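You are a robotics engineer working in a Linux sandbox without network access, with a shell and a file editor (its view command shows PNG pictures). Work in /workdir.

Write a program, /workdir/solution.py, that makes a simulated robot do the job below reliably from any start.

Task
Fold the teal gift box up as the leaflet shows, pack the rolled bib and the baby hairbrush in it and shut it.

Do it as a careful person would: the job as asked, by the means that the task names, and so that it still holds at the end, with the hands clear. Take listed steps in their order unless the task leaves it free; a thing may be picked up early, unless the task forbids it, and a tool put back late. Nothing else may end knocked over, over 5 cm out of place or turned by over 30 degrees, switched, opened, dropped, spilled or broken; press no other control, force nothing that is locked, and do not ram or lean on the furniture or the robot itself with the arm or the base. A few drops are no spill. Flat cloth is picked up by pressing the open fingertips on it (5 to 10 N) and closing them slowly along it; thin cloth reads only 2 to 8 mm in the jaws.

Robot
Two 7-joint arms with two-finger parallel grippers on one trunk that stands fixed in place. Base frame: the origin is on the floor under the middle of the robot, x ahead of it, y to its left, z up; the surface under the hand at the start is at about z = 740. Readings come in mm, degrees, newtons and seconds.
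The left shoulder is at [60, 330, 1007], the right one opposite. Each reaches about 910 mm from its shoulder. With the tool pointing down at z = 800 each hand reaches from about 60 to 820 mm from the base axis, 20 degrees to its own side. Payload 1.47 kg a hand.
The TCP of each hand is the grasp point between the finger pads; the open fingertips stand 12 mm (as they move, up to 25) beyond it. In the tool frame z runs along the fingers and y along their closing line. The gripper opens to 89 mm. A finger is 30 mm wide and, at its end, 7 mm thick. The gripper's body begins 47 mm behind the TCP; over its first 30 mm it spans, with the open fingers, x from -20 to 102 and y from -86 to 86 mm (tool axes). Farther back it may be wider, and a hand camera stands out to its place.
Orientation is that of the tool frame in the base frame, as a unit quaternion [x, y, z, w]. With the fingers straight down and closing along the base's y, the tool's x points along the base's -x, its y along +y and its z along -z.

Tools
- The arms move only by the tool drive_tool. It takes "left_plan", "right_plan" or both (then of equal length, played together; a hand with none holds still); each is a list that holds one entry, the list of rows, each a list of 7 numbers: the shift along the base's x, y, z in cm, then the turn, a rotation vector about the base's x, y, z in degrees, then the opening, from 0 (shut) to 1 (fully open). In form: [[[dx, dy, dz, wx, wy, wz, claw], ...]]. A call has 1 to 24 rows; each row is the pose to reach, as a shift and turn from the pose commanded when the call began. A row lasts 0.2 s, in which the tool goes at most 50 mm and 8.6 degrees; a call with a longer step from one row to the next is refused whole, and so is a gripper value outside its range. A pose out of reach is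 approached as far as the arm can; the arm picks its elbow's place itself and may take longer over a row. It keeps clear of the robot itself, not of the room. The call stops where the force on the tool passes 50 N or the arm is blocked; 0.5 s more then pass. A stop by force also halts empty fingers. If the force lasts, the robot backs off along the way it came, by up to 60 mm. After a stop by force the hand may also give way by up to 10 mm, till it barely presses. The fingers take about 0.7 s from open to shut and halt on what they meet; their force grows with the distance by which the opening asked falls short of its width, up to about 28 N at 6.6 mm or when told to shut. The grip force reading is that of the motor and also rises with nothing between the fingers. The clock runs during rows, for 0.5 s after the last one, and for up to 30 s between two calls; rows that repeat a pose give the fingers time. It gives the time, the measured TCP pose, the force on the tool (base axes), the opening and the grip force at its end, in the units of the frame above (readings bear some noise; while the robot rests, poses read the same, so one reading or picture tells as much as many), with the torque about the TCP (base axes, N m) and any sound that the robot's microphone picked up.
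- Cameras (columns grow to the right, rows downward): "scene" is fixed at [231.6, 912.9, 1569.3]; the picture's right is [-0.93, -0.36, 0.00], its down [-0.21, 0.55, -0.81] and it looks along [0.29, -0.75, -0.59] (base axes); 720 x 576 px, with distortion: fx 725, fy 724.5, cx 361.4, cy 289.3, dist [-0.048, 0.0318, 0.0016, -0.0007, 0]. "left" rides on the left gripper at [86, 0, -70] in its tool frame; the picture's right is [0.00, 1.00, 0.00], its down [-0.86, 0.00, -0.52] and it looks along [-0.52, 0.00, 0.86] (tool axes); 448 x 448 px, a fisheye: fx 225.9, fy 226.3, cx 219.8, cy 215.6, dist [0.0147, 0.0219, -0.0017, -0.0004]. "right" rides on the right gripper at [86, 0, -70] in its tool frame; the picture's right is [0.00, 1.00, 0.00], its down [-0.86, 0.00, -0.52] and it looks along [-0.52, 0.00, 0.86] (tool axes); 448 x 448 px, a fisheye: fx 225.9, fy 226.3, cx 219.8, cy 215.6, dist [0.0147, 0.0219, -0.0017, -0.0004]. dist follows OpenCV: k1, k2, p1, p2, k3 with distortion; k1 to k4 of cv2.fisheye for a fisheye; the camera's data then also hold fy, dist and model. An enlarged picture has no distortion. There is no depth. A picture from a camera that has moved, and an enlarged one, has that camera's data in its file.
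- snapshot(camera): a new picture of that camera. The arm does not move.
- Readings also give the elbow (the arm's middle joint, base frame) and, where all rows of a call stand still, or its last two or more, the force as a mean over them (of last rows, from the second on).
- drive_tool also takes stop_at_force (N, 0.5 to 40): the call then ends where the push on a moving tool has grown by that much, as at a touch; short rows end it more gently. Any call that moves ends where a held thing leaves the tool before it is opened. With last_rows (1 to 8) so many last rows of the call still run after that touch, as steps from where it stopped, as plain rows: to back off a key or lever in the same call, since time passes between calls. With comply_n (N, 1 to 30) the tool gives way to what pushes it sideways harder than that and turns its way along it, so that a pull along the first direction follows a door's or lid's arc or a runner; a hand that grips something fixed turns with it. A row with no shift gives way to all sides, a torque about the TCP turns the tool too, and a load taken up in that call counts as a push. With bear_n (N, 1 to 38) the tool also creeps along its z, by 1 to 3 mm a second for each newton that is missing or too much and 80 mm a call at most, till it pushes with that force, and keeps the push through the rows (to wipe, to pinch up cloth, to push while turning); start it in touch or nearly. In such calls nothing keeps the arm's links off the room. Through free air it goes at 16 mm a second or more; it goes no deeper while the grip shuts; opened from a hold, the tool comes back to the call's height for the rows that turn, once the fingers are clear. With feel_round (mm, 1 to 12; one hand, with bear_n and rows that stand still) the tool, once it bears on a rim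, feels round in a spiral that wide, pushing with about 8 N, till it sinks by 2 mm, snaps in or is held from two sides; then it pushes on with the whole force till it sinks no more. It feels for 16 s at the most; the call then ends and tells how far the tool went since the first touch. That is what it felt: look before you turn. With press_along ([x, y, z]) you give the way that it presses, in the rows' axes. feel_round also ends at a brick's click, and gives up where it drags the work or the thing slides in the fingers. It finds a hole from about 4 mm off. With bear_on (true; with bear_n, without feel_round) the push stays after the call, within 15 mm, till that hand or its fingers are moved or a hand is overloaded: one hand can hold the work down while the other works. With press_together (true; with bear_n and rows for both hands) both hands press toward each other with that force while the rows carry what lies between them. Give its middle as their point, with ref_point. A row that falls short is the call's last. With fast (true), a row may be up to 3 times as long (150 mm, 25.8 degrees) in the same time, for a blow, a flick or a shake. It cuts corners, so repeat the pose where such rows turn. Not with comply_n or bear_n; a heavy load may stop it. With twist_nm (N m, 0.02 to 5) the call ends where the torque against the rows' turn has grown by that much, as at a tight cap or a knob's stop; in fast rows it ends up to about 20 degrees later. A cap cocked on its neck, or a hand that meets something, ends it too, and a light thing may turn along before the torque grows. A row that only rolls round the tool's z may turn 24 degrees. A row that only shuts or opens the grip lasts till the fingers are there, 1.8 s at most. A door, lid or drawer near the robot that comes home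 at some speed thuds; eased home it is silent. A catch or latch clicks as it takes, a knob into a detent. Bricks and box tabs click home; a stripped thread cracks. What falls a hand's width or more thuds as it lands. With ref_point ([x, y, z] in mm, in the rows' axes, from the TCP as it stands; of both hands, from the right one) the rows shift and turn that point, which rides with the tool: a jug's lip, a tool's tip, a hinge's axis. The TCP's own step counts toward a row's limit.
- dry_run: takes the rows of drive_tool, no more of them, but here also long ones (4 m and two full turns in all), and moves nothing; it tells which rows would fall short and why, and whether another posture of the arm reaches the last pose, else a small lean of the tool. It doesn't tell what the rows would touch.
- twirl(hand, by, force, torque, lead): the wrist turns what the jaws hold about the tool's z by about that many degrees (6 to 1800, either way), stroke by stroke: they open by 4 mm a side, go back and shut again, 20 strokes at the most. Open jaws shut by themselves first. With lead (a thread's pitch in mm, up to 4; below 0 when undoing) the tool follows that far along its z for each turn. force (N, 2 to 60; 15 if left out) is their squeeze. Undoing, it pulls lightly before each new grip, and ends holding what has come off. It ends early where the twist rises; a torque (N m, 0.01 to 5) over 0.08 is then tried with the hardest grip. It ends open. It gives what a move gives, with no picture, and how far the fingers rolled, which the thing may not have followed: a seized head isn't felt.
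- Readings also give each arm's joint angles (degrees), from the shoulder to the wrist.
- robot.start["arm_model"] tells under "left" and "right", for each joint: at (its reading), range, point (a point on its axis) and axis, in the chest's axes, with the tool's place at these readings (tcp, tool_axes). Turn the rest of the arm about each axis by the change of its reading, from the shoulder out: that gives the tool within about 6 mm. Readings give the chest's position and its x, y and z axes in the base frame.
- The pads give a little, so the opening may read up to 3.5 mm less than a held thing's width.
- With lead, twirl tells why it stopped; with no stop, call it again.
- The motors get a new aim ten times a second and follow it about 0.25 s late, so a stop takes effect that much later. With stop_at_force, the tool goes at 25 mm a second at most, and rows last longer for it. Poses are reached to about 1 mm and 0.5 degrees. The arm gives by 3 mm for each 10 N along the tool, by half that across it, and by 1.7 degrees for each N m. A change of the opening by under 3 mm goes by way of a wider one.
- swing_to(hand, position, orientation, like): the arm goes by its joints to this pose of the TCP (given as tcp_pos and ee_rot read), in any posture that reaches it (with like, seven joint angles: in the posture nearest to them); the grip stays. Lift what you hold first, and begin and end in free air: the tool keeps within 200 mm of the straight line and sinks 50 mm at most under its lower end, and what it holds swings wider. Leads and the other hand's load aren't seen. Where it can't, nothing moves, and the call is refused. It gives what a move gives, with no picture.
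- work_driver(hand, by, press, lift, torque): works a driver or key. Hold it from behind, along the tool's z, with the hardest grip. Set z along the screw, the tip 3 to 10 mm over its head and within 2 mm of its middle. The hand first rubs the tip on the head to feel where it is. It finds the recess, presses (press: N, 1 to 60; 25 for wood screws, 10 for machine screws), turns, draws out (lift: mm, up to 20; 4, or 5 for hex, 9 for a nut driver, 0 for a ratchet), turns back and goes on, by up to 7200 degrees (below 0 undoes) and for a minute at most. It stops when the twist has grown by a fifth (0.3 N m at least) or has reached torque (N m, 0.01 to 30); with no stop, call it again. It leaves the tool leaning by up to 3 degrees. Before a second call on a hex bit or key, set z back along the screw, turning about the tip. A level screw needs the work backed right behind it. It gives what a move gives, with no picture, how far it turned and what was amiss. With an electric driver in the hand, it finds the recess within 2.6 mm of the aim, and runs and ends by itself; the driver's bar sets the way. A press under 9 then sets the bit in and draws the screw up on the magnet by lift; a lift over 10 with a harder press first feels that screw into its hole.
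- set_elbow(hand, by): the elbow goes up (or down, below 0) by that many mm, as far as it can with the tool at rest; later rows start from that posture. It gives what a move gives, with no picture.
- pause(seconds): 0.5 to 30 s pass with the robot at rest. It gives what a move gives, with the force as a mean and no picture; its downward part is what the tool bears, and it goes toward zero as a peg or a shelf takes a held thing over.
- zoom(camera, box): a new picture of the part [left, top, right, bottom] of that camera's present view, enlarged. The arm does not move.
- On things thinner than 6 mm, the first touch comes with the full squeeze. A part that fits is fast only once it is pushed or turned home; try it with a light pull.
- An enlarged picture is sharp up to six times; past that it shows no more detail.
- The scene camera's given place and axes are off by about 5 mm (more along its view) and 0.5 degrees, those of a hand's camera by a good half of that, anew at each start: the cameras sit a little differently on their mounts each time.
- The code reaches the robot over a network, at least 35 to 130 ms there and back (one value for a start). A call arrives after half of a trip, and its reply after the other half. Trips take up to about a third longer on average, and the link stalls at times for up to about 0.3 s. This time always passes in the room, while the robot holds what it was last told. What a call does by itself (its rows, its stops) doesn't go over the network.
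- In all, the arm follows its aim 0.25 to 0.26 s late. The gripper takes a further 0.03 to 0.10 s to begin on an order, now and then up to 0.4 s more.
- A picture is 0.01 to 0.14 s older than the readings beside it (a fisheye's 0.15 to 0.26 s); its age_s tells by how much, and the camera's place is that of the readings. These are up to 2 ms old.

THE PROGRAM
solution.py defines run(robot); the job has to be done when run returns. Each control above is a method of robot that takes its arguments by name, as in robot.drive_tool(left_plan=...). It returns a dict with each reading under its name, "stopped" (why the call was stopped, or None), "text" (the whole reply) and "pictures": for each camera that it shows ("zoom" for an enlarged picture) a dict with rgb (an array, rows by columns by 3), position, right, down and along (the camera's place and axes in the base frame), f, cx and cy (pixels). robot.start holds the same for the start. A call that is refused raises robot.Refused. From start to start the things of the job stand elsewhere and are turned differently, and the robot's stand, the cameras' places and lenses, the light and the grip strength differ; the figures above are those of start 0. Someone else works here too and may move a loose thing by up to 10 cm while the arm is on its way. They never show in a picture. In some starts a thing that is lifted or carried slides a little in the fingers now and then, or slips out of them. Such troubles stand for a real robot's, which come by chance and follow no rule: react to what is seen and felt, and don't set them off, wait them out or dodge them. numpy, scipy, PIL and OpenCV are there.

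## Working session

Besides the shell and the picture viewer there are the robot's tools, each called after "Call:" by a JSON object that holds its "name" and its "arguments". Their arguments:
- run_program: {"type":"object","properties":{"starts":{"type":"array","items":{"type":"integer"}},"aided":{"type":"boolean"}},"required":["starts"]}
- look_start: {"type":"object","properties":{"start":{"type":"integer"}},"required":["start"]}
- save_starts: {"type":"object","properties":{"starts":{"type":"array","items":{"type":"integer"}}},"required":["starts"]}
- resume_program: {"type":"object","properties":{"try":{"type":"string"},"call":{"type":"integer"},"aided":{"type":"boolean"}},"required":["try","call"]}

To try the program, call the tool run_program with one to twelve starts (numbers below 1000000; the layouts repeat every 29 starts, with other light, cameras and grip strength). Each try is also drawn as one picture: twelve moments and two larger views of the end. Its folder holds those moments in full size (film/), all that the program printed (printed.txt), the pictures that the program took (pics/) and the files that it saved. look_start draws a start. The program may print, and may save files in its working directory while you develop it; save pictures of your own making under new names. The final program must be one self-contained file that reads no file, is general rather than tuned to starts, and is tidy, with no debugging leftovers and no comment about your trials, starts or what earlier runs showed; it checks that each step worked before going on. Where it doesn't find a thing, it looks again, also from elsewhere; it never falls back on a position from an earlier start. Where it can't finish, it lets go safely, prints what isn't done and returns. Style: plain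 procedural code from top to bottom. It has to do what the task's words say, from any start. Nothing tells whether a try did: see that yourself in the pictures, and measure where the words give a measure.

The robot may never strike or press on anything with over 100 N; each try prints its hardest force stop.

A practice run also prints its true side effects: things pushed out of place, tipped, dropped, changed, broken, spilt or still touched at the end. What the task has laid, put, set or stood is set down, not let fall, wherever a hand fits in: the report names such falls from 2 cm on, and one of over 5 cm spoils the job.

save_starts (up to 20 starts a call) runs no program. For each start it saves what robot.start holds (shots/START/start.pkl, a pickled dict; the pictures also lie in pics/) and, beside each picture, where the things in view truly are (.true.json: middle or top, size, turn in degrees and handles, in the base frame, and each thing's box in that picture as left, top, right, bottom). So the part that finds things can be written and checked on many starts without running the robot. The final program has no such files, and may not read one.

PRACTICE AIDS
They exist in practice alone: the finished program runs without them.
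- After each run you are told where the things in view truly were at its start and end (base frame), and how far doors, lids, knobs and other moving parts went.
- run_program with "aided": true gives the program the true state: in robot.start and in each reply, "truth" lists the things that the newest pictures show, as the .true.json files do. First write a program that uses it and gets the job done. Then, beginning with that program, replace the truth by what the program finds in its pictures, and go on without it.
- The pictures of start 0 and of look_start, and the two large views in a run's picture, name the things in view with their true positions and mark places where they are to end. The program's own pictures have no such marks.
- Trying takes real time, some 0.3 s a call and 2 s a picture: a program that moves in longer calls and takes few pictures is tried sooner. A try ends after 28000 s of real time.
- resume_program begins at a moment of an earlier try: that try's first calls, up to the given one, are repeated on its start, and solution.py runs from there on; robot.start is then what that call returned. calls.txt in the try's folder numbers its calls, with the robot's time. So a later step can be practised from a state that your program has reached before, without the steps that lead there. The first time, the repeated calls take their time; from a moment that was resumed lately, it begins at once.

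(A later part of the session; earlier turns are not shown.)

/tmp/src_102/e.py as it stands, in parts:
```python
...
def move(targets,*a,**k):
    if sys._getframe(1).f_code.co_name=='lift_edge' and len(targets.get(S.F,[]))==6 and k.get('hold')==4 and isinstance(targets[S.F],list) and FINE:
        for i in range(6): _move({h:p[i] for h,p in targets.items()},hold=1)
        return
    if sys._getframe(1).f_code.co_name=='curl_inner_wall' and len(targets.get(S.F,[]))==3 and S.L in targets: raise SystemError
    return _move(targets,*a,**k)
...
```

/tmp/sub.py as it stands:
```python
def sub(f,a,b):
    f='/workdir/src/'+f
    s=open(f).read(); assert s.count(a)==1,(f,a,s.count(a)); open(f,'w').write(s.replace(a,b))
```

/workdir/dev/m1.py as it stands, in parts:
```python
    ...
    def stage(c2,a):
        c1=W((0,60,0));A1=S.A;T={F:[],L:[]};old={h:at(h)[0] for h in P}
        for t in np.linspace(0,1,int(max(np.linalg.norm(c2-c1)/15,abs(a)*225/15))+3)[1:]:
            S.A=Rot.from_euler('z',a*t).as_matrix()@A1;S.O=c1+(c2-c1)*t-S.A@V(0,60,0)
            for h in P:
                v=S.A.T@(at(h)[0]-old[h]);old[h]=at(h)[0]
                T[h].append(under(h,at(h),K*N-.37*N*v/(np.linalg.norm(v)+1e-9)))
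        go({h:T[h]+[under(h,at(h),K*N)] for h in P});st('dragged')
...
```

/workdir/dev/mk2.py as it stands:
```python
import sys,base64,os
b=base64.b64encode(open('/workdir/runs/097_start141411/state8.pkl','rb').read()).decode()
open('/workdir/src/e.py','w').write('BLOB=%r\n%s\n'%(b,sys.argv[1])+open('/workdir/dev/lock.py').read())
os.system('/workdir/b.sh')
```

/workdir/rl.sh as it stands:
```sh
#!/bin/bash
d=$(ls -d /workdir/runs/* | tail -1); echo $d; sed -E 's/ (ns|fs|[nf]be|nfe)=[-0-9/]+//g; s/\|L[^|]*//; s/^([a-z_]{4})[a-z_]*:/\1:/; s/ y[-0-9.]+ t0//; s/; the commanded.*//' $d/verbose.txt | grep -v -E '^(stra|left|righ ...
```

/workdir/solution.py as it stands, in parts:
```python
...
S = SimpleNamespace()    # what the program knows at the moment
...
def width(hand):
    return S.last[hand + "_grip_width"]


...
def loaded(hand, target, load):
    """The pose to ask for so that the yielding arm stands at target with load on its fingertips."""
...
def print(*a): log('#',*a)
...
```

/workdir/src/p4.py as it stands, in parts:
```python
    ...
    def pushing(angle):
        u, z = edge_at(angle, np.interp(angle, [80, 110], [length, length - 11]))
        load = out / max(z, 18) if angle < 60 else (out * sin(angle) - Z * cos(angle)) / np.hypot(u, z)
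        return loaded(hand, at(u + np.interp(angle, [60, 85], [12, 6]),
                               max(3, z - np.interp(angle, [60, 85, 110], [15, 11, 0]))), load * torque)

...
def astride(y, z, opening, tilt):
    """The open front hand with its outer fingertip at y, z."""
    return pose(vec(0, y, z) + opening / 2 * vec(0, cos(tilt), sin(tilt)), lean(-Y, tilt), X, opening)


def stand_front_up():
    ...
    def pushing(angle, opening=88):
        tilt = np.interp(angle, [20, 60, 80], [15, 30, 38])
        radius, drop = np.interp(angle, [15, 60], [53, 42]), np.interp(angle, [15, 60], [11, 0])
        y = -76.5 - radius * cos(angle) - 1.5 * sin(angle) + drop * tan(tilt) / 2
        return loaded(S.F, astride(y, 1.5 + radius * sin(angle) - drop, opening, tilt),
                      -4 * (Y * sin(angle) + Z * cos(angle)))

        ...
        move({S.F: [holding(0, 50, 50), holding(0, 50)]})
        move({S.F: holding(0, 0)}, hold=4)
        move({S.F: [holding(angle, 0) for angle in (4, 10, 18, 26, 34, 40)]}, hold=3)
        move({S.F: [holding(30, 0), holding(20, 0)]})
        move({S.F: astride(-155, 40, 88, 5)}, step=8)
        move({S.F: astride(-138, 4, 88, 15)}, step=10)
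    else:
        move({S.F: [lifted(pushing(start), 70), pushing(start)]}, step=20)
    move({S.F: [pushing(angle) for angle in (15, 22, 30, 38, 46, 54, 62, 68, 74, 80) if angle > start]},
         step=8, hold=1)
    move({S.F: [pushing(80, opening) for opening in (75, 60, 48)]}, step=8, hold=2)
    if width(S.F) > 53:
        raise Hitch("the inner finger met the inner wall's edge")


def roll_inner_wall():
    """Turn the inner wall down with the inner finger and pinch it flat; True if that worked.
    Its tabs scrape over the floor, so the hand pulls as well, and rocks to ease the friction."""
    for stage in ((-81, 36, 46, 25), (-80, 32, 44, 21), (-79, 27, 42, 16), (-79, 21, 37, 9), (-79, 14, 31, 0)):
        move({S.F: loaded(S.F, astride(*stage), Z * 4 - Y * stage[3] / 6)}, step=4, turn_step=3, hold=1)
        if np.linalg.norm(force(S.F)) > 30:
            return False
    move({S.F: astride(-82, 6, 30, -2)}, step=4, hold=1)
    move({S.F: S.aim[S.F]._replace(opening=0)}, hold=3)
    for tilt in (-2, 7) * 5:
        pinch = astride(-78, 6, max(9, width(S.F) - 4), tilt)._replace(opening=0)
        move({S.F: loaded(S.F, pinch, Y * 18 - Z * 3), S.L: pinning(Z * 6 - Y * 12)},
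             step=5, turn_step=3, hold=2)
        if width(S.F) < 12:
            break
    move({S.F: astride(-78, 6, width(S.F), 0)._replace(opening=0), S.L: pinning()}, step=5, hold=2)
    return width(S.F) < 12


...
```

```bash
cd /workdir; python3 - <<'E'
exec(open('/tmp/sub.py').read())
sub('p4.py','''((-81, 36, 46, 25), (-80, 32, 44, 21), (-79, 27, 42, 16), (-79, 21, 37, 9), (-79, 14, 31, 0))''',
'''((-83, 36, 46, 25), (-82, 32, 44, 21), (-81, 27, 42, 16), (-80, 21, 37, 9), (-80, 14, 31, 0))''')
sub('p4.py','62, 68, 74, 80) if angle','62, 70, 78, 85) if angle')
sub('p4.py','pushing(80, opening) for','pushing(85, opening) for')
sub('p4.py','np.interp(angle, [20, 60, 80], [15, 30, 38])','np.interp(angle, [20, 60, 85], [15, 30, 34])')
E
python3 dev/mk2.py "OFF=vec(2,-3,0)"; grep -h -E "^(stand_front_up:1302|stand_front_up:1300)" runs/093_start{2,3,4,5,7,10}/verbose.txt | sed -E 's/\|L[^|]*//' | cut -d'|' -f3 | cut -c1-110;  grep -h -E "^(stand_front_up:13(09|11)|roll)" runs/107*/verbose.txt | sed -E 's/\|L[^|]*//' | cut -d'|' -f3 | cut -c1-110 | head -6
```

```text
12:56:39
box 0 2 1 y0.4 t0 fw=72 wt=83 iw=2 ns=81 nfe=88 nbe=82 fs=81 ffe=89 fbe=81
box 0 2 1 y0.4 t0 fw=80 wt=80 iw=3 ns=84 nfe=92 nbe=82 fs=84 ffe=93 fbe=81
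box -0 -0 1 y0.0 t0 fw=72 wt=83 iw=2 ns=82 nfe=88 nbe=81 fs=80 ffe=91 fbe=79
box -0 -0 1 y0.0 t0 fw=79 wt=81 iw=4 ns=84 nfe=91 nbe=81 fs=83 ffe=94 fbe=79
box 1 -1 1 y0.0 t0 fw=74 wt=82 iw=4 ns=82 nfe=90 nbe=83 fs=82 ffe=92 fbe=80
box 1 -1 1 y0.0 t0 fw=81 wt=78 iw=6 ns=84 nfe=92 nbe=83 fs=84 ffe=94 fbe=80
box -0 1 1 y-0.3 t0 fw=72 wt=83 iw=3 ns=82 nfe=88 nbe=80 fs=81 ffe=91 fbe=80
box -0 1 1 y-0.3 t0 fw=80 wt=78 iw=4 ns=84 nfe=92 nbe=80 fs=83 ffe=95 fbe=80
box 1 0 1 y0.2 t0 fw=73 wt=82 iw=4 ns=82 nfe=89 nbe=82 fs=80 ffe=92 fbe=82
box 1 0 1 y0.2 t0 fw=81 wt=79 iw=5 ns=84 nfe=92 nbe=82 fs=84 ffe=94 fbe=82
box -1 1 1 y-0.3 t0 fw=71 wt=81 iw=5 ns=81 nfe=87 nbe=81 fs=81 ffe=87 fbe=80
box -1 1 1 y-0.3 t0 fw=78 wt=78 iw=7 ns=84 nfe=91 nbe=81 fs=83 ffe=92 fbe=80
box 0 0 1 y0.0 t0 fw=79 wt=81 ns=81 nfe=95 nbe=82 fs=81 ffe=96 fbe=81
box 0 0 1 y0.0 t0 fw=79 wt=77 ns=81 nfe=92 nbe=82 fs=81 ffe=93 fbe=81
box 0 0 1 y0.0 t0 fw=81 wt=97 iw=4 ns=90 nfe=96 nbe=82 fs=90 ffe=98 fbe=81
box 0 0 1 y0.0 t0 fw=81 wt=94 iw=10 ns=91 nfe=96 nbe=82 fs=91 ffe=99 fbe=81
box 0 0 1 y0.0 t0 fw=83 wt=90 iw=20 ns=92 nfe=97 nbe=82 fs=92 ffe=99 fbe=81
box 0 0 1 y0.0 t0 fw=84 wt=70 iw=53 ns=88 nfe=89 nbe=82 fs=92 ffe=97 fbe=81
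```

Call:
{"name": "resume_program", "arguments": {"try": "103_start872389", "call": 178, "aided": true}}

```text
start 872389: the program ran to its end; ended at 385 s after 30 calls; force stops 0; side effects: gift box is still touched; picture: runs/112_start872389/film.png
truly, at the start (base frame, mm): teal gift box middle [617.0, -91.0, 741.0], turned 18.0 degrees; rolled bib middle [868.0, 241.0, 753.0], turned -46.0 degrees; teal gift box inside top [616.0, -89.0, 743.0], turned 18.0 degrees; baby hairbrush middle [692.0, -412.0, 752.0], turned -55.0 degrees; thumb nut middle [575.0, -622.0, 748.0], turned 90.0 degrees; thumb nut middle [575.0, -684.0, 748.0], turned 90.0 degrees; thumb nut middle [575.0, -560.0, 748.0], turned 90.0 degrees; thumb nut middle [575.0, -746.0, 748.0], turned 90.0 degrees
truly, at the end (base frame, mm): teal gift box middle [586.0, -107.0, 741.0], turned 2.0 degrees; rolled bib middle [722.0, 275.0, 753.0], turned -1.0 degrees; teal gift box inside top [586.0, -105.0, 743.0], turned 2.0 degrees; baby hairbrush middle [692.0, -412.0, 752.0], turned -55.0 degrees; teal gift box back wall middle [583.0, -4.0, 741.0], turned to 0.2 degrees (shut 90.0, open 0.0); teal gift box right back ear middle [651.0, -27.0, 769.0], turned to 80.9 degrees (shut 90.0, open 0.0); teal gift box left back ear middle [515.0, -32.0, 769.0], turned to 81.8 degrees (shut 90.0, open 0.0); teal gift box right side middle [683.0, -103.0, 768.0], turned to 88.8 degrees (shut 90.0, open 0.0); teal gift box left side middle [489.0, -110.0, 768.0], turned to 88.8 degrees (shut 90.0, open 0.0); teal gift box inner wall middle [589.0, -177.0, 769.0], turned to 97.8 degrees (shut 90.0, open 0.0); teal gift box wall top middle [589.0, -180.0, 795.0], turned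 to 81.3 degrees (shut 90.0, open 0.0); teal gift box front wall middle [589.0, -184.0, 768.0], turned to 89.5 degrees (shut 90.0, open 0.0); teal gift box right front ear middle [656.0, -178.0, 769.0], turned to 89.6 degrees (shut 90.0, open 0.0); teal gift box left front ear middle [521.0, -183.0, 769.0], turned to 89.6 degrees (shut 90.0, open 0.0); teal gift box lid middle [579.0, 94.0, 742.0], turned to -0.1 degrees (shut 90.0, open 0.0); teal gift box right lid wing middle [691.0, 101.0, 742.0], turned to 0.0 degrees (shut 90.0, open 0.0)
truly, parts that move: teal gift box back wall turns from 90 (shut) to 0 (open) degrees: 0.1 at the start, 0.1 to 3.1 on the way, 0.2 at the end; teal gift box left back ear turns from 90 (shut) to 0 (open) degrees: 81.9 at the start, 81.8 to 81.9 on the way, 81.8 at the end; teal gift box right back ear turns from 90 (shut) to 0 (open) degrees: 81 at the start, 80.9 to 81 on the way, 80.9 at the end; teal gift box left side turns from 90 (shut) to 0 (open) degrees: 81.1 at the start, 81.1 to 92 on the way, 88.8 at the end; teal gift box right side turns from 90 (shut) to 0 (open) degrees: 78.6 at the start, 78.6 to 92 on the way, 88.8 at the end; teal gift box left front ear turns from 90 (shut) to 0 (open) degrees: 79.6 at the start, 79.5 to 97.5 on the way, 89.6 at the end; teal gift box right front ear turns from 90 (shut) to 0 (open) degrees: 80.1 at the start, 80.1 to 99.9 on the way, 89.6 at the end; teal gift box front wall turns from 90 (shut) to 0 (open) degrees: -0 at the start, -0 to 90.5 on the way, 89.5 at the end
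```

```bash
cd /workdir; ./rl.sh | tail -n +11
```

```text
stan:1309 t364|F 1.0 -46.2 69.0 F -1 -4 2 w89.1|box -2 3 1 fw=78 wt=80 ffe=94
stan:1311 t365|F 0.2 -62.0 57.6 F 0 -3 1 w46.7|box -2 3 1 fw=80 wt=78 ffe=96
roll:1320 t367|F -0.0 -60.5 44.7 F -1 -1 4 w46.7|box -2 3 1 fw=78 wt=97 iw=4 ffe=98
roll:1320 t368|F -0.0 -59.8 44.3 F -3 -1 13 w46.4|box -2 3 1 fw=78 wt=94 iw=11 ffe=98
roll:1320 t369|F 0.0 -58.3 41.6 F -6 -1 19 w45.1|box -2 4 1 fw=80 wt=86 iw=25 ffe=100
roll:1320 t371|F 0.1 -58.9 38.1 F -10 -1 26 w40.8|box -2 4 1 fw=83 wt=61 iw=61 ffe=98
   ! stopped in row 4 (right hand): the held thing left the tool
roll:1320 t372|F -4.3 -69.5 8.9 F 0 0 1 w30.6|box -2 4 1 fw=89 wt=81 iw=86 ffe=90
roll:1320 t373|F -1.0 -64.5 10.9 F -0 -1 -0 w30.0|box -2 4 1 fw=89 wt=82 iw=85 ffe=90
roll:1323 t374|F 0.8 -65.9 5.2 F -1 0 2 w30.4|box -2 3 1 fw=89 wt=87 iw=77 ffe=90
roll:1324 t376|F 0.9 -69.8 5.3 F 0 -5 4 w9.7|box -2 4 1 fw=90 wt=71 iw=109 ffe=90
roll:1327 t378|F 0.6 -70.1 4.9 F 2 18 -0 w9.7|box -3 3 1 fw=90 wt=72 iw=108 ffe=90
roll:1331 t379|F 0.3 -70.3 4.9 F 0 3 1 w9.0|box -3 3 1 fw=90 wt=73 iw=107 ffe=90
   ! heard: click, click
lock:1342 t380|F 0.2 -72.8 9.4 F 0 -0 0 w45.2|box -3 3 1 fw=90 wt=81 iw=98 ffe=90
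lock:1343 t382|F 2.0 -71.4 83.5 F -0 0 -0 w45.2|box -3 3 1 fw=90 wt=81 iw=98 ffe=90
insp:1062 t385|F -1.8 -42.8 220.4 F -0 -0 -1|box -3 3 1 fw=90 wt=81 iw=98 ffe=90
  see(lock_front) t385 [ 585.2 -110.2    2.2] n100 mis 45/1977 err -1.0 -3.2 y0.2 fw=90/90 nt=80 nw=77
```

```bash
cd /workdir; md5sum solution.py tmp/solution_103.py; diff <(cat src/p[0-9].py) tmp/solution_103.py; grep -h -E "^(roll)" runs/093_start{2,3}/verbose.txt | sed -E 's/\|L[^|]*//' | cut -d'|' -f2,3 | cut -c1-140 | awk 'NR<=4'
```

```text
c34c1d4ffd4ccff3922c33022b4db8db  solution.py
9c8444d051eaad9f0e904e4c895cc011  tmp/solution_103.py
1283,1284c1283
<     """Lift the front wall by the inner wall, then push it upright with the outer finger.
<     The hand leans so far that the inner finger closes in over the inner wall's edge."""
---
>     """Lift the front wall by the inner wall, then push it upright with the outer finger."""
1290c1289
<         tilt = np.interp(angle, [20, 60, 85], [15, 30, 34])
---
>         tilt = np.interp(angle, [20, 60], [15, 30])
1309c1308
<     move({S.F: [pushing(angle) for angle in (15, 22, 30, 38, 46, 54, 62, 70, 78, 85) if angle > start]},
---
>     move({S.F: [pushing(angle) for angle in (15, 22, 30, 38, 46, 54, 62, 68, 74) if angle > start]},
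1311,1313c1310
<     move({S.F: [pushing(85, opening) for opening in (75, 60, 48)]}, step=8, hold=2)
<     if width(S.F) > 53:
<         raise Hitch("the inner finger met the inner wall's edge")
---
>     move({S.F: [pushing(78, opening) for opening in (75, 60, 48)]}, step=8, hold=2)
1319,1320c1316,1317
<     for stage in ((-83, 36, 46, 25), (-82, 32, 44, 21), (-81, 27, 42, 16), (-80, 21, 37, 9), (-80, 14, 31, 0)):
<         move({S.F: loaded(S.F, astride(*stage), Z * 4 - Y * stage[3] / 6)}, step=4, turn_step=3, hold=1)
---
>     for stage in ((-85, 36, 46, 25), (-84, 32, 44, 21), (-83, 27, 42, 16), (-81, 21, 37, 9), (-80, 14, 31, 0)):
>         move({S.F: loaded(S.F, astride(*stage), Z * 4)}, step=4, turn_step=3, hold=1)
1342c1339
<     move({S.F: lifted(S.aim[S.F], 2)._replace(opening=max(45, width(S.F) + 16))}, hold=2)
---
>     move({S.F: lifted(S.aim[S.F], 2)._replace(opening=45)}, hold=2)
F -0.2 -63.1 45.1 F 1 -0 4 w45.4|box 0 2 1 y0.4 t0 fw=77 wt=96 iw=6 ns=90 nfe=90 nbe=82 fs=90 ffe=91 fbe=81
F -0.3 -62.8 44.0 F -3 -1 12 w45.4|box 0 2 1 y0.4 t0 fw=78 wt=91 iw=16 ns=90 nfe=90 nbe=82 fs=90 ffe=91 fbe=81
F 0.0 -60.3 37.7 F -4 -0 15 w44.5|box 0 2 1 y0.4 t0 fw=80 wt=71 iw=49 ns=90 nfe=90 nbe=82 fs=90 ffe=91 fbe=81
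F -0.7 -59.2 25.7 F 0 3 0 w36.7|box 0 2 1 y0.4 t0 fw=87 wt=88 iw=47 ns=90 nfe=90 nbe=82 fs=90 ffe=90 fbe=81
```

```bash
cd /workdir; echo 'STEPS=STEPS[:10]' > src/e.py; ./b.sh; grep -n "^def run" solution.py
```

```text
13:04:20
1621:def run(robot):
1720:def run(robot):
```

Call:
{"name": "run_program", "arguments": {"starts": [798436,872389,10,23,7,11], "aided": true}}

```text
start 798436: the program ran to its end; ended at 314 s after 168 calls; force stops 0; side effects: gift box is still touched; picture: runs/113_start798436/film.png
truly, at the start (base frame, mm): teal gift box middle [615.0, 3.0, 741.0], turned 30.0 degrees; rolled bib middle [571.0, 394.0, 753.0], turned -66.0 degrees; teal gift box inside top [614.0, 4.0, 743.0], turned 30.0 degrees; baby hairbrush middle [564.0, -323.0, 752.0], turned 150.0 degrees; teal gift box left front ear middle [560.0, -148.0, 741.0], turned to -0.0 degrees (shut 90.0, open 0.0); teal gift box left side middle [508.0, -59.0, 741.0], turned to 0.0 degrees (shut 90.0, open 0.0); thumb nut middle [525.0, -460.0, 748.0], turned 90.0 degrees; teal gift box wall top middle [682.0, -112.0, 741.0], turned to -0.0 degrees (shut 90.0, open 0.0); teal gift box inner wall middle [696.0, -138.0, 741.0], turned to -0.0 degrees (shut 90.0, open 0.0); teal gift box front wall middle [667.0, -86.0, 741.0], turned to -0.0 degrees (shut 90.0, open 0.0); teal gift box left lid wing middle [415.0, 123.0, 741.0], turned to 0.0 degrees (shut 90.0, open 0.0); teal gift box lid flap middle [467.0, 258.0, 741.0], turned to 0.0 degrees (shut 90.0, open 0.0); teal gift box lid middle [514.0, 177.0, 741.0], turned to -0.0 degrees (shut 90.0, open 0.0); teal gift box left back ear middle [457.0, 30.0, 741.0], turned to 0.0 degrees (shut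 90.0, open 0.0); thumb nut middle [525.0, -522.0, 748.0], turned 90.0 degrees; teal gift box back wall middle [563.0, 92.0, 741.0], turned to -0.0 degrees (shut 90.0, open 0.0)
truly, at the end (base frame, mm): teal gift box middle [561.0, -40.0, 741.0], turned 2.0 degrees; rolled bib middle [571.0, 394.0, 753.0], turned -66.0 degrees; teal gift box inside top [560.0, -39.0, 743.0], turned 2.0 degrees; baby hairbrush middle [510.0, -382.0, 752.0], turned 157.0 degrees; teal gift box back wall middle [557.0, 63.0, 741.0], turned to 0.2 degrees (shut 90.0, open 0.0); teal gift box left back ear middle [490.0, 35.0, 769.0], turned to 80.6 degrees (shut 90.0, open 0.0); teal gift box right back ear middle [626.0, 40.0, 769.0], turned to 80.6 degrees (shut 90.0, open 0.0); teal gift box left side middle [464.0, -44.0, 768.0], turned to 88.8 degrees (shut 90.0, open 0.0); teal gift box right side middle [657.0, -37.0, 768.0], turned to 88.8 degrees (shut 90.0, open 0.0); teal gift box inner wall middle [563.0, -110.0, 769.0], turned to 96.1 degrees (shut 90.0, open 0.0); teal gift box wall top middle [563.0, -114.0, 795.0], turned to 83.0 degrees (shut 90.0, open 0.0); teal gift box front wall middle [563.0, -117.0, 768.0], turned to 89.5 degrees (shut 90.0, open 0.0); teal gift box left front ear middle [495.0, -116.0, 769.0], turned to 89.6 degrees (shut 90.0, open 0.0); teal gift box right front ear middle [631.0, -111.0, 769.0], turned to 89.6 degrees (shut 90.0, open 0.0); teal gift box lid middle [553.0, 161.0, 742.0], turned to -0.2 degrees (shut 90.0, open 0.0); teal gift box left lid wing middle [441.0, 160.0, 742.0], turned to 0.1 degrees (shut 90.0, open 0.0)
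truly, parts that move: teal gift box left front ear turns from 90 (shut) to 0 (open) degrees: -0 at the start, -17.7 to 144.2 on the way, 89.6 at the end; teal gift box left side turns from 90 (shut) to 0 (open) degrees: 0 at the start, 0 to 142.6 on the way, 88.8 at the end; teal gift box wall top turns from 90 (shut) to 0 (open) degrees: -0 at the start, -0.1 to 156.6 on the way, 83 at the end; teal gift box inner wall turns from 90 (shut) to 0 (open) degrees: -0 at the start, -1 to 107.8 on the way, 96.1 at the end; teal gift box front wall turns from 90 (shut) to 0 (open) degrees: -0 at the start, -0 to 90.1 on the way, 89.5 at the end; teal gift box left lid wing turns from 90 (shut) to 0 (open) degrees: 0 at the start, 0 to 0.2 on the way, 0.1 at the end; teal gift box lid flap turns from 90 (shut) to 0 (open) degrees: 0 at the start, -0.1 to 0 on the way, -0 at the end; teal gift box lid turns from 90 (shut) to 0 (open) degrees: -0 at the start, -0.2 to -0 on the way, -0.2 at the end

start 872389: the program ran to its end; ended at 347 s after 187 calls; force stops 0; side effects: gift box is still touched; picture: runs/113_start872389/film.png
truly, at the start (base frame, mm): teal gift box middle [617.0, -91.0, 741.0], turned 18.0 degrees; rolled bib middle [868.0, 241.0, 753.0], turned -46.0 degrees; teal gift box inside top [616.0, -89.0, 743.0], turned 18.0 degrees; baby hairbrush middle [692.0, -412.0, 752.0], turned -55.0 degrees; thumb nut middle [575.0, -622.0, 748.0], turned 90.0 degrees; thumb nut middle [575.0, -684.0, 748.0], turned 90.0 degrees; thumb nut middle [575.0, -560.0, 748.0], turned 90.0 degrees; thumb nut middle [575.0, -746.0, 748.0], turned 90.0 degrees
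truly, at the end (base frame, mm): teal gift box middle [585.0, -108.0, 741.0], turned 1.0 degrees; rolled bib middle [726.0, 276.0, 753.0], turned 0.0 degrees; teal gift box inside top [585.0, -107.0, 743.0], turned 1.0 degrees; baby hairbrush middle [692.0, -412.0, 752.0], turned -55.0 degrees; teal gift box back wall middle [583.0, -5.0, 742.0], turned to 0.2 degrees (shut 90.0, open 0.0); teal gift box left back ear middle [515.0, -33.0, 769.0], turned to 81.8 degrees (shut 90.0, open 0.0); teal gift box right back ear middle [651.0, -29.0, 769.0], turned to 80.9 degrees (shut 90.0, open 0.0); teal gift box left side middle [488.0, -111.0, 768.0], turned to 88.8 degrees (shut 90.0, open 0.0); teal gift box right side middle [682.0, -106.0, 768.0], turned to 88.8 degrees (shut 90.0, open 0.0); teal gift box inner wall middle [587.0, -178.0, 770.0], turned to 98.5 degrees (shut 90.0, open 0.0); teal gift box wall top middle [587.0, -182.0, 795.0], turned to 80.6 degrees (shut 90.0, open 0.0); teal gift box front wall middle [587.0, -185.0, 768.0], turned to 89.5 degrees (shut 90.0, open 0.0); teal gift box left front ear middle [520.0, -184.0, 769.0], turned to 89.6 degrees (shut 90.0, open 0.0); teal gift box right front ear middle [655.0, -180.0, 769.0], turned to 89.6 degrees (shut 90.0, open 0.0); teal gift box lid middle [580.0, 93.0, 742.0], turned to -0.2 degrees (shut 90.0, open 0.0); teal gift box left lid wing middle [468.0, 93.0, 742.0], turned to -0.0 degrees (shut 90.0, open 0.0)
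truly, parts that move: teal gift box left front ear turns from 90 (shut) to 0 (open) degrees: -0 at the start, -14.5 to 143 on the way, 89.6 at the end; teal gift box lid flap turns from 90 (shut) to 0 (open) degrees: 0 at the start, -0.1 to 0 on the way, -0 at the end; teal gift box left side turns from 90 (shut) to 0 (open) degrees: 0 at the start, -0.1 to 141.6 on the way, 88.8 at the end; teal gift box lid turns from 90 (shut) to 0 (open) degrees: -0 at the start, -0.2 to -0 on the way, -0.2 at the end; teal gift box left lid wing turns from 90 (shut) to 0 (open) degrees: 0 at the start, 0 to 0 on the way, -0 at the end; teal gift box front wall turns from 90 (shut) to 0 (open) degrees: -0 at the start, -0 to 90 on the way, 89.5 at the end; teal gift box wall top turns from 90 (shut) to 0 (open) degrees: -0 at the start, -0.1 to 154.8 on the way, 80.6 at the end; teal gift box inner wall turns from 90 (shut) to 0 (open) degrees: -0 at the start, -1.6 to 107 on the way, 98.5 at the end

start 10: the program ran to its end; ended at 293 s after 157 calls; force stops 0; side effects: gift box is still touched; picture: runs/113_start10/film.png
truly, at the start (base frame, mm): teal gift box middle [603.0, -116.0, 741.0], turned 7.0 degrees; rolled bib middle [618.0, 305.0, 753.0], turned -53.0 degrees; teal gift box inside top [603.0, -115.0, 743.0], turned 7.0 degrees; baby hairbrush middle [623.0, -414.0, 752.0], turned 166.0 degrees; teal gift box left lid wing middle [466.0, 73.0, 741.0], turned to 0.0 degrees (shut 90.0, open 0.0); teal gift box lid middle [578.0, 83.0, 741.0], turned to 0.0 degrees (shut 90.0, open 0.0); teal gift box lid flap middle [567.0, 176.0, 741.0], turned to 0.0 degrees (shut 90.0, open 0.0); teal gift box left back ear middle [468.0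, -30.0, 741.0], turned to 0.0 degrees (shut 90.0, open 0.0); teal gift box back wall middle [590.0, -14.0, 741.0], turned to -0.0 degrees (shut 90.0, open 0.0); teal gift box right lid wing middle [689.0, 100.0, 741.0], turned to 0.0 degrees (shut 90.0, open 0.0); thumb nut middle [475.0, -622.0, 748.0], turned 90.0 degrees; thumb nut middle [475.0, -684.0, 748.0], turned 90.0 degrees; teal gift box left side middle [481.0, -132.0, 741.0], turned to 0.0 degrees (shut 90.0, open 0.0); teal gift box right back ear middle [712.0, 1.0, 741.0], turned to 0.0 degrees (shut 90.0, open 0.0); thumb nut middle [475.0, -560.0, 748.0], turned 90.0 degrees; thumb nut middle [475.0, -746.0, 748.0], turned 90.0 degrees
truly, at the end (base frame, mm): teal gift box middle [586.0, -128.0, 741.0], turned 2.0 degrees; rolled bib middle [618.0, 305.0, 753.0], turned -53.0 degrees; teal gift box inside top [586.0, -126.0, 743.0], turned 2.0 degrees; baby hairbrush middle [623.0, -414.0, 752.0], turned 166.0 degrees; teal gift box back wall middle [584.0, -24.0, 742.0], turned to 0.2 degrees (shut 90.0, open 0.0); teal gift box right back ear middle [652.0, -48.0, 768.0], turned to 80.6 degrees (shut 90.0, open 0.0); teal gift box left back ear middle [516.0, -52.0, 768.0], turned to 81.6 degrees (shut 90.0, open 0.0); teal gift box right side middle [683.0, -125.0, 768.0], turned to 88.9 degrees (shut 90.0, open 0.0); teal gift box left side middle [489.0, -130.0, 768.0], turned to 88.9 degrees (shut 90.0, open 0.0); teal gift box inner wall middle [588.0, -197.0, 769.0], turned to 95.4 degrees (shut 90.0, open 0.0); teal gift box wall top middle [588.0, -201.0, 795.0], turned to 83.8 degrees (shut 90.0, open 0.0); teal gift box front wall middle [588.0, -205.0, 768.0], turned to 89.5 degrees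 (shut 90.0, open 0.0); teal gift box right front ear middle [656.0, -199.0, 769.0], turned to 89.6 degrees (shut 90.0, open 0.0); teal gift box left front ear middle [521.0, -203.0, 769.0], turned to 89.6 degrees (shut 90.0, open 0.0); teal gift box lid middle [581.0, 73.0, 742.0], turned to -0.2 degrees (shut 90.0, open 0.0); teal gift box right lid wing middle [693.0, 80.0, 742.0], turned to 0.0 degrees (shut 90.0, open 0.0)
truly, parts that move: teal gift box left lid wing turns from 90 (shut) to 0 (open) degrees: 0 at the start, 0 to 0 on the way, 0 at the end; teal gift box lid turns from 90 (shut) to 0 (open) degrees: 0 at the start, -0.2 to 0 on the way, -0.2 at the end; teal gift box lid flap turns from 90 (shut) to 0 (open) degrees: 0 at the start, -0.1 to 0 on the way, -0 at the end; teal gift box left back ear turns from 90 (shut) to 0 (open) degrees: 0 at the start, -18.4 to 144.5 on the way, 81.6 at the end; teal gift box back wall turns from 90 (shut) to 0 (open) degrees: -0 at the start, -0 to 0.5 on the way, 0.2 at the end; teal gift box right lid wing turns from 90 (shut) to 0 (open) degrees: 0 at the start, 0 to 0 on the way, 0 at the end; teal gift box left side turns from 90 (shut) to 0 (open) degrees: 0 at the start, 0 to 142.9 on the way, 88.9 at the end; teal gift box right back ear turns from 90 (shut) to 0 (open) degrees: 0 at the start, -12.3 to 142.7 on the way, 80.6 at the end

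start 23: the program ran to its end; ended at 294 s after 145 calls; force stops 0; side effects: gift box is still touched; picture: runs/113_start23/film.png
truly, at the start (base frame, mm): teal gift box middle [489.0, -84.0, 741.0], turned 35.0 degrees; rolled bib middle [538.0, 310.0, 753.0], turned -129.0 degrees; teal gift box inside top [488.0, -83.0, 743.0], turned 35.0 degrees; baby hairbrush middle [694.0, -291.0, 752.0], turned 69.0 degrees; teal gift box right lid wing middle [462.0, 148.0, 741.0], turned to 0.0 degrees (shut 90.0, open 0.0); thumb nut middle [425.0, -634.0, 748.0], turned 90.0 degrees; thumb nut middle [425.0, -572.0, 748.0], turned 90.0 degrees; teal gift box lid middle [373.0, 80.0, 741.0], turned to -0.0 degrees (shut 90.0, open 0.0); thumb nut middle [425.0, -696.0, 748.0], turned 90.0 degrees; teal gift box right back ear middle [530.0, 71.0, 741.0], turned to 0.0 degrees (shut 90.0, open 0.0); teal gift box lid flap middle [319.0, 157.0, 741.0], turned to 0.0 degrees (shut 90.0, open 0.0); thumb nut middle [425.0, -510.0, 748.0], turned 90.0 degrees; teal gift box back wall middle [429.0, 0.0, 741.0], turned to -0.0 degrees (shut 90.0, open 0.0); teal gift box left lid wing middle [279.0, 18.0, 741.0], turned to 0.0 degrees (shut 90.0, open 0.0); teal gift box right side middle [589.0, -13.0, 741.0], turned to 0.0 degrees (shut 90.0, open 0.0); plain roller middle [580.0, -638.0, 760.0], turned -90.0 degrees
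truly, at the end (base frame, mm): teal gift box middle [516.0, -118.0, 741.0], turned 8.0 degrees; rolled bib middle [538.0, 310.0, 753.0], turned -129.0 degrees; teal gift box inside top [516.0, -116.0, 743.0], turned 8.0 degrees; baby hairbrush middle [694.0, -291.0, 752.0], turned 69.0 degrees; teal gift box back wall middle [502.0, -15.0, 742.0], turned to 0.3 degrees (shut 90.0, open 0.0); teal gift box left back ear middle [439.0, -50.0, 769.0], turned to 82.6 degrees (shut 90.0, open 0.0); teal gift box right back ear middle [573.0, -31.0, 768.0], turned to 80.4 degrees (shut 90.0, open 0.0); teal gift box right side middle [612.0, -104.0, 768.0], turned to 88.9 degrees (shut 90.0, open 0.0); teal gift box left side middle [420.0, -131.0, 768.0], turned to 88.9 degrees (shut 90.0, open 0.0); teal gift box inner wall middle [526.0, -187.0, 769.0], turned to 95.2 degrees (shut 90.0, open 0.0); teal gift box wall top middle [526.0, -190.0, 795.0], turned to 84.0 degrees (shut 90.0, open 0.0); teal gift box front wall middle [527.0, -194.0, 768.0], turned to 89.5 degrees (shut 90.0, open 0.0); teal gift box right front ear middle [593.0, -181.0, 769.0], turned to 89.6 degrees (shut 90.0, open 0.0); teal gift box left front ear middle [459.0, -199.0, 769.0], turned to 89.6 degrees (shut 90.0, open 0.0); teal gift box lid middle [489.0, 82.0, 742.0], turned to -0.3 degrees (shut 90.0, open 0.0); teal gift box right lid wing middle [600.0, 100.0, 742.0], turned to 0.2 degrees (shut 90.0, open 0.0)
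truly, parts that move: teal gift box right lid wing turns from 90 (shut) to 0 (open) degrees: 0 at the start, 0 to 0.2 on the way, 0.2 at the end; teal gift box lid turns from 90 (shut) to 0 (open) degrees: -0 at the start, -0.3 to -0 on the way, -0.3 at the end; teal gift box right back ear turns from 90 (shut) to 0 (open) degrees: 0 at the start, -12.7 to 141.9 on the way, 80.4 at the end; teal gift box lid flap turns from 90 (shut) to 0 (open) degrees: 0 at the start, 0 to 0.2 on the way, 0.2 at the end; teal gift box back wall turns from 90 (shut) to 0 (open) degrees: -0 at the start, -0.1 to 1 on the way, 0.3 at the end; teal gift box left lid wing turns from 90 (shut) to 0 (open) degrees: 0 at the start, 0 to 0.3 on the way, 0.2 at the end; teal gift box right side turns from 90 (shut) to 0 (open) degrees: 0 at the start, 0 to 140.8 on the way, 88.9 at the end; teal gift box left front ear turns from 90 (shut) to 0 (open) degrees: -0 at the start, -24 to 142.2 on the way, 89.6 at the end

start 7: the program ran to its end; ended at 289 s after 156 calls; force stops 0; side effects: gift box is still touched; picture: runs/113_start7/film.png
truly, at the start (base frame, mm): teal gift box middle [470.0, -46.0, 741.0], turned -22.0 degrees; rolled bib middle [552.0, 326.0, 753.0], turned 173.0 degrees; teal gift box inside top [470.0, -44.0, 743.0], turned -22.0 degrees; baby hairbrush middle [686.0, -206.0, 752.0], turned -120.0 degrees; teal gift box left lid wing middle [442.0, 186.0, 741.0], turned to 0.0 degrees (shut 90.0, open 0.0); teal gift box lid flap middle [580.0, 227.0, 741.0], turned to 0.0 degrees (shut 90.0, open 0.0); teal gift box lid middle [545.0, 141.0, 741.0], turned to 0.0 degrees (shut 90.0, open 0.0); teal gift box inner wall middle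 [409.0, -196.0, 741.0], turned to -0.0 degrees (shut 90.0, open 0.0); teal gift box wall top middle [420.0, -169.0, 741.0], turned to -0.0 degrees (shut 90.0, open 0.0); teal gift box left back ear middle [394.0, 95.0, 741.0], turned to 0.0 degrees (shut 90.0, open 0.0); teal gift box front wall middle [431.0, -142.0, 741.0], turned to -0.0 degrees (shut 90.0, open 0.0); teal gift box back wall middle [508.0, 50.0, 741.0], turned to -0.0 degrees (shut 90.0, open 0.0); teal gift box right front ear middle [545.0, -187.0, 741.0], turned to -0.0 degrees (shut 90.0, open 0.0); teal gift box left front ear middle [317.0, -95.0, 741.0], turned to -0.0 degrees (shut 90.0, open 0.0); teal gift box right lid wing middle [650.0, 102.0, 741.0], turned to 0.0 degrees (shut 90.0, open 0.0); teal gift box right side middle [584.0, -92.0, 741.0], turned to 0.0 degrees (shut 90.0, open 0.0)
truly, at the end (base frame, mm): teal gift box middle [497.0, -59.0, 741.0], turned -2.0 degrees; rolled bib middle [552.0, 326.0, 753.0], turned 173.0 degrees; teal gift box inside top [497.0, -57.0, 743.0], turned -2.0 degrees; baby hairbrush middle [686.0, -206.0, 752.0], turned -120.0 degrees; teal gift box back wall middle [501.0, 45.0, 741.0], turned to 0.2 degrees (shut 90.0, open 0.0); teal gift box left back ear middle [432.0, 22.0, 769.0], turned to 81.0 degrees (shut 90.0, open 0.0); teal gift box right back ear middle [568.0, 16.0, 769.0], turned to 81.2 degrees (shut 90.0, open 0.0); teal gift box left side middle [400.0, -55.0, 768.0], turned to 88.9 degrees (shut 90.0, open 0.0); teal gift box right side middle [594.0, -62.0, 768.0], turned to 88.9 degrees (shut 90.0, open 0.0); teal gift box inner wall middle [495.0, -128.0, 769.0], turned to 98.1 degrees (shut 90.0, open 0.0); teal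 gift box wall top middle [494.0, -132.0, 795.0], turned to 81.0 degrees (shut 90.0, open 0.0); teal gift box front wall middle [494.0, -135.0, 768.0], turned to 89.5 degrees (shut 90.0, open 0.0); teal gift box left front ear middle [427.0, -129.0, 769.0], turned to 89.6 degrees (shut 90.0, open 0.0); teal gift box right front ear middle [562.0, -135.0, 769.0], turned to 89.6 degrees (shut 90.0, open 0.0); teal gift box lid middle [505.0, 143.0, 742.0], turned to -0.2 degrees (shut 90.0, open 0.0); teal gift box left lid wing middle [393.0, 150.0, 742.0], turned to 0.0 degrees (shut 90.0, open 0.0)
truly, parts that move: teal gift box left lid wing turns from 90 (shut) to 0 (open) degrees: 0 at the start, 0 to 0.1 on the way, 0 at the end; teal gift box lid flap turns from 90 (shut) to 0 (open) degrees: 0 at the start, 0 to 0 on the way, -0 at the end; teal gift box lid turns from 90 (shut) to 0 (open) degrees: 0 at the start, -0.2 to 0 on the way, -0.2 at the end; teal gift box inner wall turns from 90 (shut) to 0 (open) degrees: -0 at the start, -1.2 to 107.4 on the way, 98.1 at the end; teal gift box wall top turns from 90 (shut) to 0 (open) degrees: -0 at the start, -0.1 to 155.7 on the way, 81 at the end; teal gift box left back ear turns from 90 (shut) to 0 (open) degrees: 0 at the start, -17.8 to 143.6 on the way, 81 at the end; teal gift box front wall turns from 90 (shut) to 0 (open) degrees: -0 at the start, -0 to 90.1 on the way, 89.5 at the end; teal gift box back wall turns from 90 (shut) to 0 (open) degrees: -0 at the start, -0 to 1.1 on the way, 0.2 at the end

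start 11: the program ran to its end; ended at 354 s after 185 calls; force stops 0; side effects: gift box is still touched; picture: runs/113_start11/film.png
truly, at the start (base frame, mm): teal gift box middle [617.0, -91.0, 741.0], turned 18.0 degrees; rolled bib middle [868.0, 241.0, 753.0], turned -46.0 degrees; teal gift box inside top [616.0, -89.0, 743.0], turned 18.0 degrees; baby hairbrush middle [692.0, -413.0, 752.0], turned -55.0 degrees; teal gift box left front ear middle [532.0, -226.0, 741.0], turned to -0.0 degrees (shut 90.0, open 0.0); teal gift box inner wall middle [667.0, -245.0, 741.0], turned to -0.0 degrees (shut 90.0, open 0.0); teal gift box wall top middle [658.0, -217.0, 741.0], turned to -0.0 degrees (shut 90.0, open 0.0); teal gift box front wall middle [649.0, -189.0, 741.0], turned to -0.0 degrees (shut 90.0, open 0.0); thumb nut middle [575.0, -560.0, 748.0], turned 90.0 degrees; teal gift box left side middle [500.0, -129.0, 741.0], turned to 0.0 degrees (shut 90.0, open 0.0); thumb nut middle [575.0, -622.0, 748.0], turned 90.0 degrees; plain roller middle [730.0, -569.0, 760.0], turned -90.0 degrees; teal gift box right front ear middle [766.0, -150.0, 741.0], turned to -0.0 degrees (shut 90.0, open 0.0); plain roller middle [730.0, -629.0, 760.0], turned -90.0 degrees; thumb nut middle [575.0, -684.0, 748.0], turned 90.0 degrees
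truly, at the end (base frame, mm): teal gift box middle [586.0, -107.0, 741.0], turned 1.0 degrees; rolled bib middle [721.0, 277.0, 753.0], turned 0.0 degrees; teal gift box inside top [586.0, -105.0, 743.0], turned 1.0 degrees; baby hairbrush middle [692.0, -413.0, 752.0], turned -55.0 degrees; teal gift box back wall middle [583.0, -3.0, 741.0], turned to 0.2 degrees (shut 90.0, open 0.0); teal gift box right back ear middle [652.0, -27.0, 769.0], turned to 80.6 degrees (shut 90.0, open 0.0); teal gift box left back ear middle [516.0, -31.0, 769.0], turned to 82.0 degrees (shut 90.0, open 0.0); teal gift box right side middle [683.0, -104.0, 768.0], turned to 88.8 degrees (shut 90.0, open 0.0); teal gift box left side middle [489.0, -109.0, 768.0], turned to 88.8 degrees (shut 90.0, open 0.0); teal gift box inner wall middle [587.0, -176.0, 769.0], turned to 96.2 degrees (shut 90.0, open 0.0); teal gift box wall top middle [587.0, -180.0, 795.0], turned to 83.0 degrees (shut 90.0, open 0.0); teal gift box front wall middle [587.0, -183.0, 768.0], turned to 89.5 degrees (shut 90.0, open 0.0); teal gift box right front ear middle [655.0, -178.0, 769.0], turned to 89.6 degrees (shut 90.0, open 0.0); teal gift box left front ear middle [520.0, -182.0, 769.0], turned to 89.6 degrees (shut 90.0, open 0.0); teal gift box lid middle [581.0, 95.0, 742.0], turned to -0.2 degrees (shut 90.0, open 0.0); teal gift box right lid wing middle [693.0, 100.0, 742.0], turned to 0.0 degrees (shut 90.0, open 0.0)
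truly, parts that move: teal gift box left front ear turns from 90 (shut) to 0 (open) degrees: -0 at the start, -20.9 to 140.3 on the way, 89.6 at the end; teal gift box inner wall turns from 90 (shut) to 0 (open) degrees: -0 at the start, -1.3 to 107.9 on the way, 96.2 at the end; teal gift box wall top turns from 90 (shut) to 0 (open) degrees: -0 at the start, -0.1 to 157 on the way, 83 at the end; teal gift box front wall turns from 90 (shut) to 0 (open) degrees: -0 at the start, -0 to 90.3 on the way, 89.5 at the end; teal gift box left side turns from 90 (shut) to 0 (open) degrees: 0 at the start, -0.3 to 143.7 on the way, 88.8 at the end; teal gift box right front ear turns from 90 (shut) to 0 (open) degrees: -0 at the start, -9.6 to 142.7 on the way, 89.6 at the end; teal gift box lid flap turns from 90 (shut) to 0 (open) degrees: 0 at the start, -0.1 to 0 on the way, -0 at the end; teal gift box lid turns from 90 (shut) to 0 (open) degrees: -0 at the start, -0.2 to -0 on the way, -0.2 at the end
```

```bash
cd /workdir; cp tmp/solution_103.py solution.py; r=$(ls runs | tail -1 | cut -c1-3); for d in runs/${r}_*/verbose.txt; do echo $d; grep -E "^#" $d | cut -c1-120; grep -E "^(stand_front|roll_inner|lock_front|   ! heard)" $d | sed -E 's/ (ns|fs|[nf]be|nfe)=[-0-9/]+//g; s/\|L[^|]*//; s/^([a-z_]{4})[a-z_]*:[0-9]+ t[0-9]+\|/\1 /; s/ y[-0-9.]+ t0//' | awk '/^stan/{b=$0;n=0;next} /^roll/{if(!n++){print b}; if(n<6)print; m++} /heard/{print $0, m}' | cut -c1-100; done
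```

```text
runs/113_start10/verbose.txt
# The box is folded, packed and shut.
stan F 0.2 -60.8 56.5 F 1 -2 0 w48.3|box -1 0 1 fw=85 wt=74 iw=2 ffe=95
roll F -1.1 -60.3 43.5 F 1 -2 2 w46.0|box -1 0 1 fw=84 wt=94 iw=5 ffe=92
roll F -2.2 -58.8 38.6 F 0 -1 4 w46.6|box -1 0 1 fw=84 wt=92 iw=17 ffe=90
roll F -0.8 -58.8 34.3 F 2 0 2 w43.6|box -1 0 1 fw=85 wt=88 iw=30 ffe=89
roll F -1.2 -59.1 33.1 F 0 1 7 w43.1|box -1 0 1 fw=86 wt=88 iw=32 ffe=89
roll F -0.8 -59.4 23.7 F 1 0 -1 w38.0|box -1 0 1 fw=88 wt=97 iw=36 ffe=90
   ! heard: click, click 12
runs/113_start11/verbose.txt
# The box is folded, packed and shut.
stan F -0.2 -58.7 57.1 F 1 -2 0 w48.1|box -1 1 1 fw=86 wt=73 ffe=97
roll F -1.1 -59.9 43.7 F -0 -1 3 w46.1|box -1 1 1 fw=82 wt=96 iw=5 ffe=91
roll F -0.9 -59.7 41.6 F -4 -3 10 w45.1|box -1 1 1 fw=82 wt=93 iw=13 ffe=91
roll F -0.1 -58.7 35.6 F -6 -2 10 w43.6|box -1 1 1 fw=84 wt=86 iw=32 ffe=92
roll F -0.9 -58.2 25.1 F -0 1 -0 w38.6|box -1 1 1 fw=88 wt=97 iw=35 ffe=90
roll F -0.6 -59.8 23.2 F -2 2 3 w37.8|box -1 1 1 fw=88 wt=97 iw=39 ffe=90
   ! heard: click, click 10
runs/113_start23/verbose.txt
# The box is folded, packed and shut.
stan F -0.2 -59.4 58.9 F 1 -2 0 w48.6|box -1 2 1 fw=84 wt=74 ffe=95
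roll F -2.2 -59.7 45.1 F 0 -2 1 w46.5|box -1 2 1 fw=82 wt=95 iw=4 ffe=92
roll F -2.2 -59.2 42.0 F -1 -2 7 w45.0|box -1 2 1 fw=83 wt=92 iw=13 ffe=91
roll F -2.1 -58.4 36.7 F -3 -2 9 w43.1|box -1 2 1 fw=84 wt=85 iw=33 ffe=91
roll F -2.5 -58.0 31.2 F -2 -0 1 w38.0|box -1 2 1 fw=88 wt=97 iw=28 ffe=90
roll F 1.4 -60.5 23.7 F -1 1 4 w37.5|box -1 2 1 fw=88 wt=98 iw=40 ffe=90
   ! heard: click, click 10
runs/113_start7/verbose.txt
# The box is folded, packed and shut.
stan F -0.1 -59.6 57.6 F -0 -3 -2 w50.6|box 0 1 1 fw=84 wt=75 ffe=95
roll F -1.7 -60.9 43.9 F 1 -0 2 w46.6|box 0 1 1 fw=80 wt=96 iw=5 ffe=89
roll F -1.9 -60.7 42.7 F -5 -6 12 w46.0|box 0 1 1 fw=80 wt=92 iw=14 ffe=90
roll F -1.3 -59.8 36.2 F -5 -4 12 w43.6|box 0 1 1 fw=82 wt=78 iw=42 ffe=90
roll F -2.1 -60.3 25.0 F -1 -1 2 w40.8|box 0 1 1 fw=88 wt=96 iw=36 ffe=90
roll F -0.4 -60.9 22.1 F -1 1 2 w36.7|box 0 1 1 fw=88 wt=97 iw=42 ffe=90
   ! heard: click, click 10
runs/113_start798436/verbose.txt
# The box is folded, packed and shut.
stan F 0.6 -60.9 57.7 F 1 -2 -0 w48.7|box -1 -0 1 fw=86 wt=73 ffe=95
roll F -0.6 -60.2 44.0 F 1 -1 2 w46.5|box -1 -0 1 fw=85 wt=93 iw=4 ffe=93
roll F -0.4 -60.6 41.2 F -3 -4 6 w44.6|box -1 -0 1 fw=85 wt=94 iw=12 ffe=92
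roll F 0.3 -59.1 34.4 F 1 1 1 w44.6|box -1 -0 1 fw=86 wt=90 iw=26 ffe=90
roll F 0.1 -59.5 34.2 F 0 1 6 w43.0|box -1 -0 1 fw=86 wt=91 iw=26 ffe=89
roll F -0.1 -61.3 27.4 F -0 1 3 w40.5|box -1 -0 1 fw=88 wt=98 iw=32 ffe=90
   ! heard: click, click 11
runs/113_start872389/verbose.txt
# The box is folded, packed and shut.
stan F 0.7 -59.7 58.8 F -0 -2 2 w48.5|box -1 1 1 fw=85 wt=72 ffe=96
roll F -0.7 -58.1 44.7 F -1 -1 2 w45.9|box -1 1 1 fw=85 wt=93 iw=4 ffe=95
roll F 1.0 -58.4 40.6 F -1 -1 5 w45.3|box -1 1 1 fw=85 wt=94 iw=12 ffe=92
roll F 1.3 -57.8 34.4 F -2 -1 8 w42.8|box -1 1 1 fw=86 wt=90 iw=29 ffe=91
roll F 1.7 -59.8 27.2 F 0 2 2 w37.6|box -1 1 1 fw=88 wt=97 iw=34 ffe=90
roll F -0.1 -62.5 22.5 F 1 2 5 w38.2|box -1 1 1 fw=88 wt=98 iw=42 ffe=90
   ! heard: click, click 10
```

```bash
cd /workdir; python3 - <<'E'
exec(open('/tmp/sub.py').read())
sub('p4.py','if width(S.F) > 53:','if width(S.F) > 55:')
sub('p4.py','''    for stage in ((-83, 36, 46, 25), (-82, 32, 44, 21), (-81, 27, 42, 16), (-80, 21, 37, 9), (-80, 14, 31, 0)):
        move({S.F: loaded(S.F, astride(*stage), Z * 4 - Y * stage[3] / 6)}, step=4, turn_step=3, hold=1)
''','''    stages = (-83, 36, 46, 25), (-82, 32, 44, 21), (-81, 27, 42, 16), (-80, 21, 37, 9), (-80, 14, 31, 0)
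    for y, z, opening, tilt in stages:
        move({S.F: loaded(S.F, astride(y, z, opening, tilt), Z * 4 - Y * tilt / 6)}, step=4, turn_step=3, hold=1)
''')
E
echo > src/e.py; cat src/p[0-9].py > solution.py; python3 -m py_compile solution.py; awk 'length>115' solution.py | wc -l; python3 -m pyflakes solution.py 2>&1 | head; md5sum solution.py; cp solution.py tmp/solution_114.py; rm -rf /tmp/src_114; cp -r src /tmp/src_114
python3 -c "
for n in [198269,118400,40893,575387,165679,226924,240687,838726,753992,902271,315208,667012]: print(n,n%29,end='; ')"
```

```text
0
python3.13: No module named pyflakes
53c29da624d8c899de18b732f6a64880  solution.py
198269 25; 118400 22; 40893 3; 575387 27; 165679 2; 226924 28; 240687 16; 838726 17; 753992 21; 902271 23; 315208 7; 667012 12; 
```

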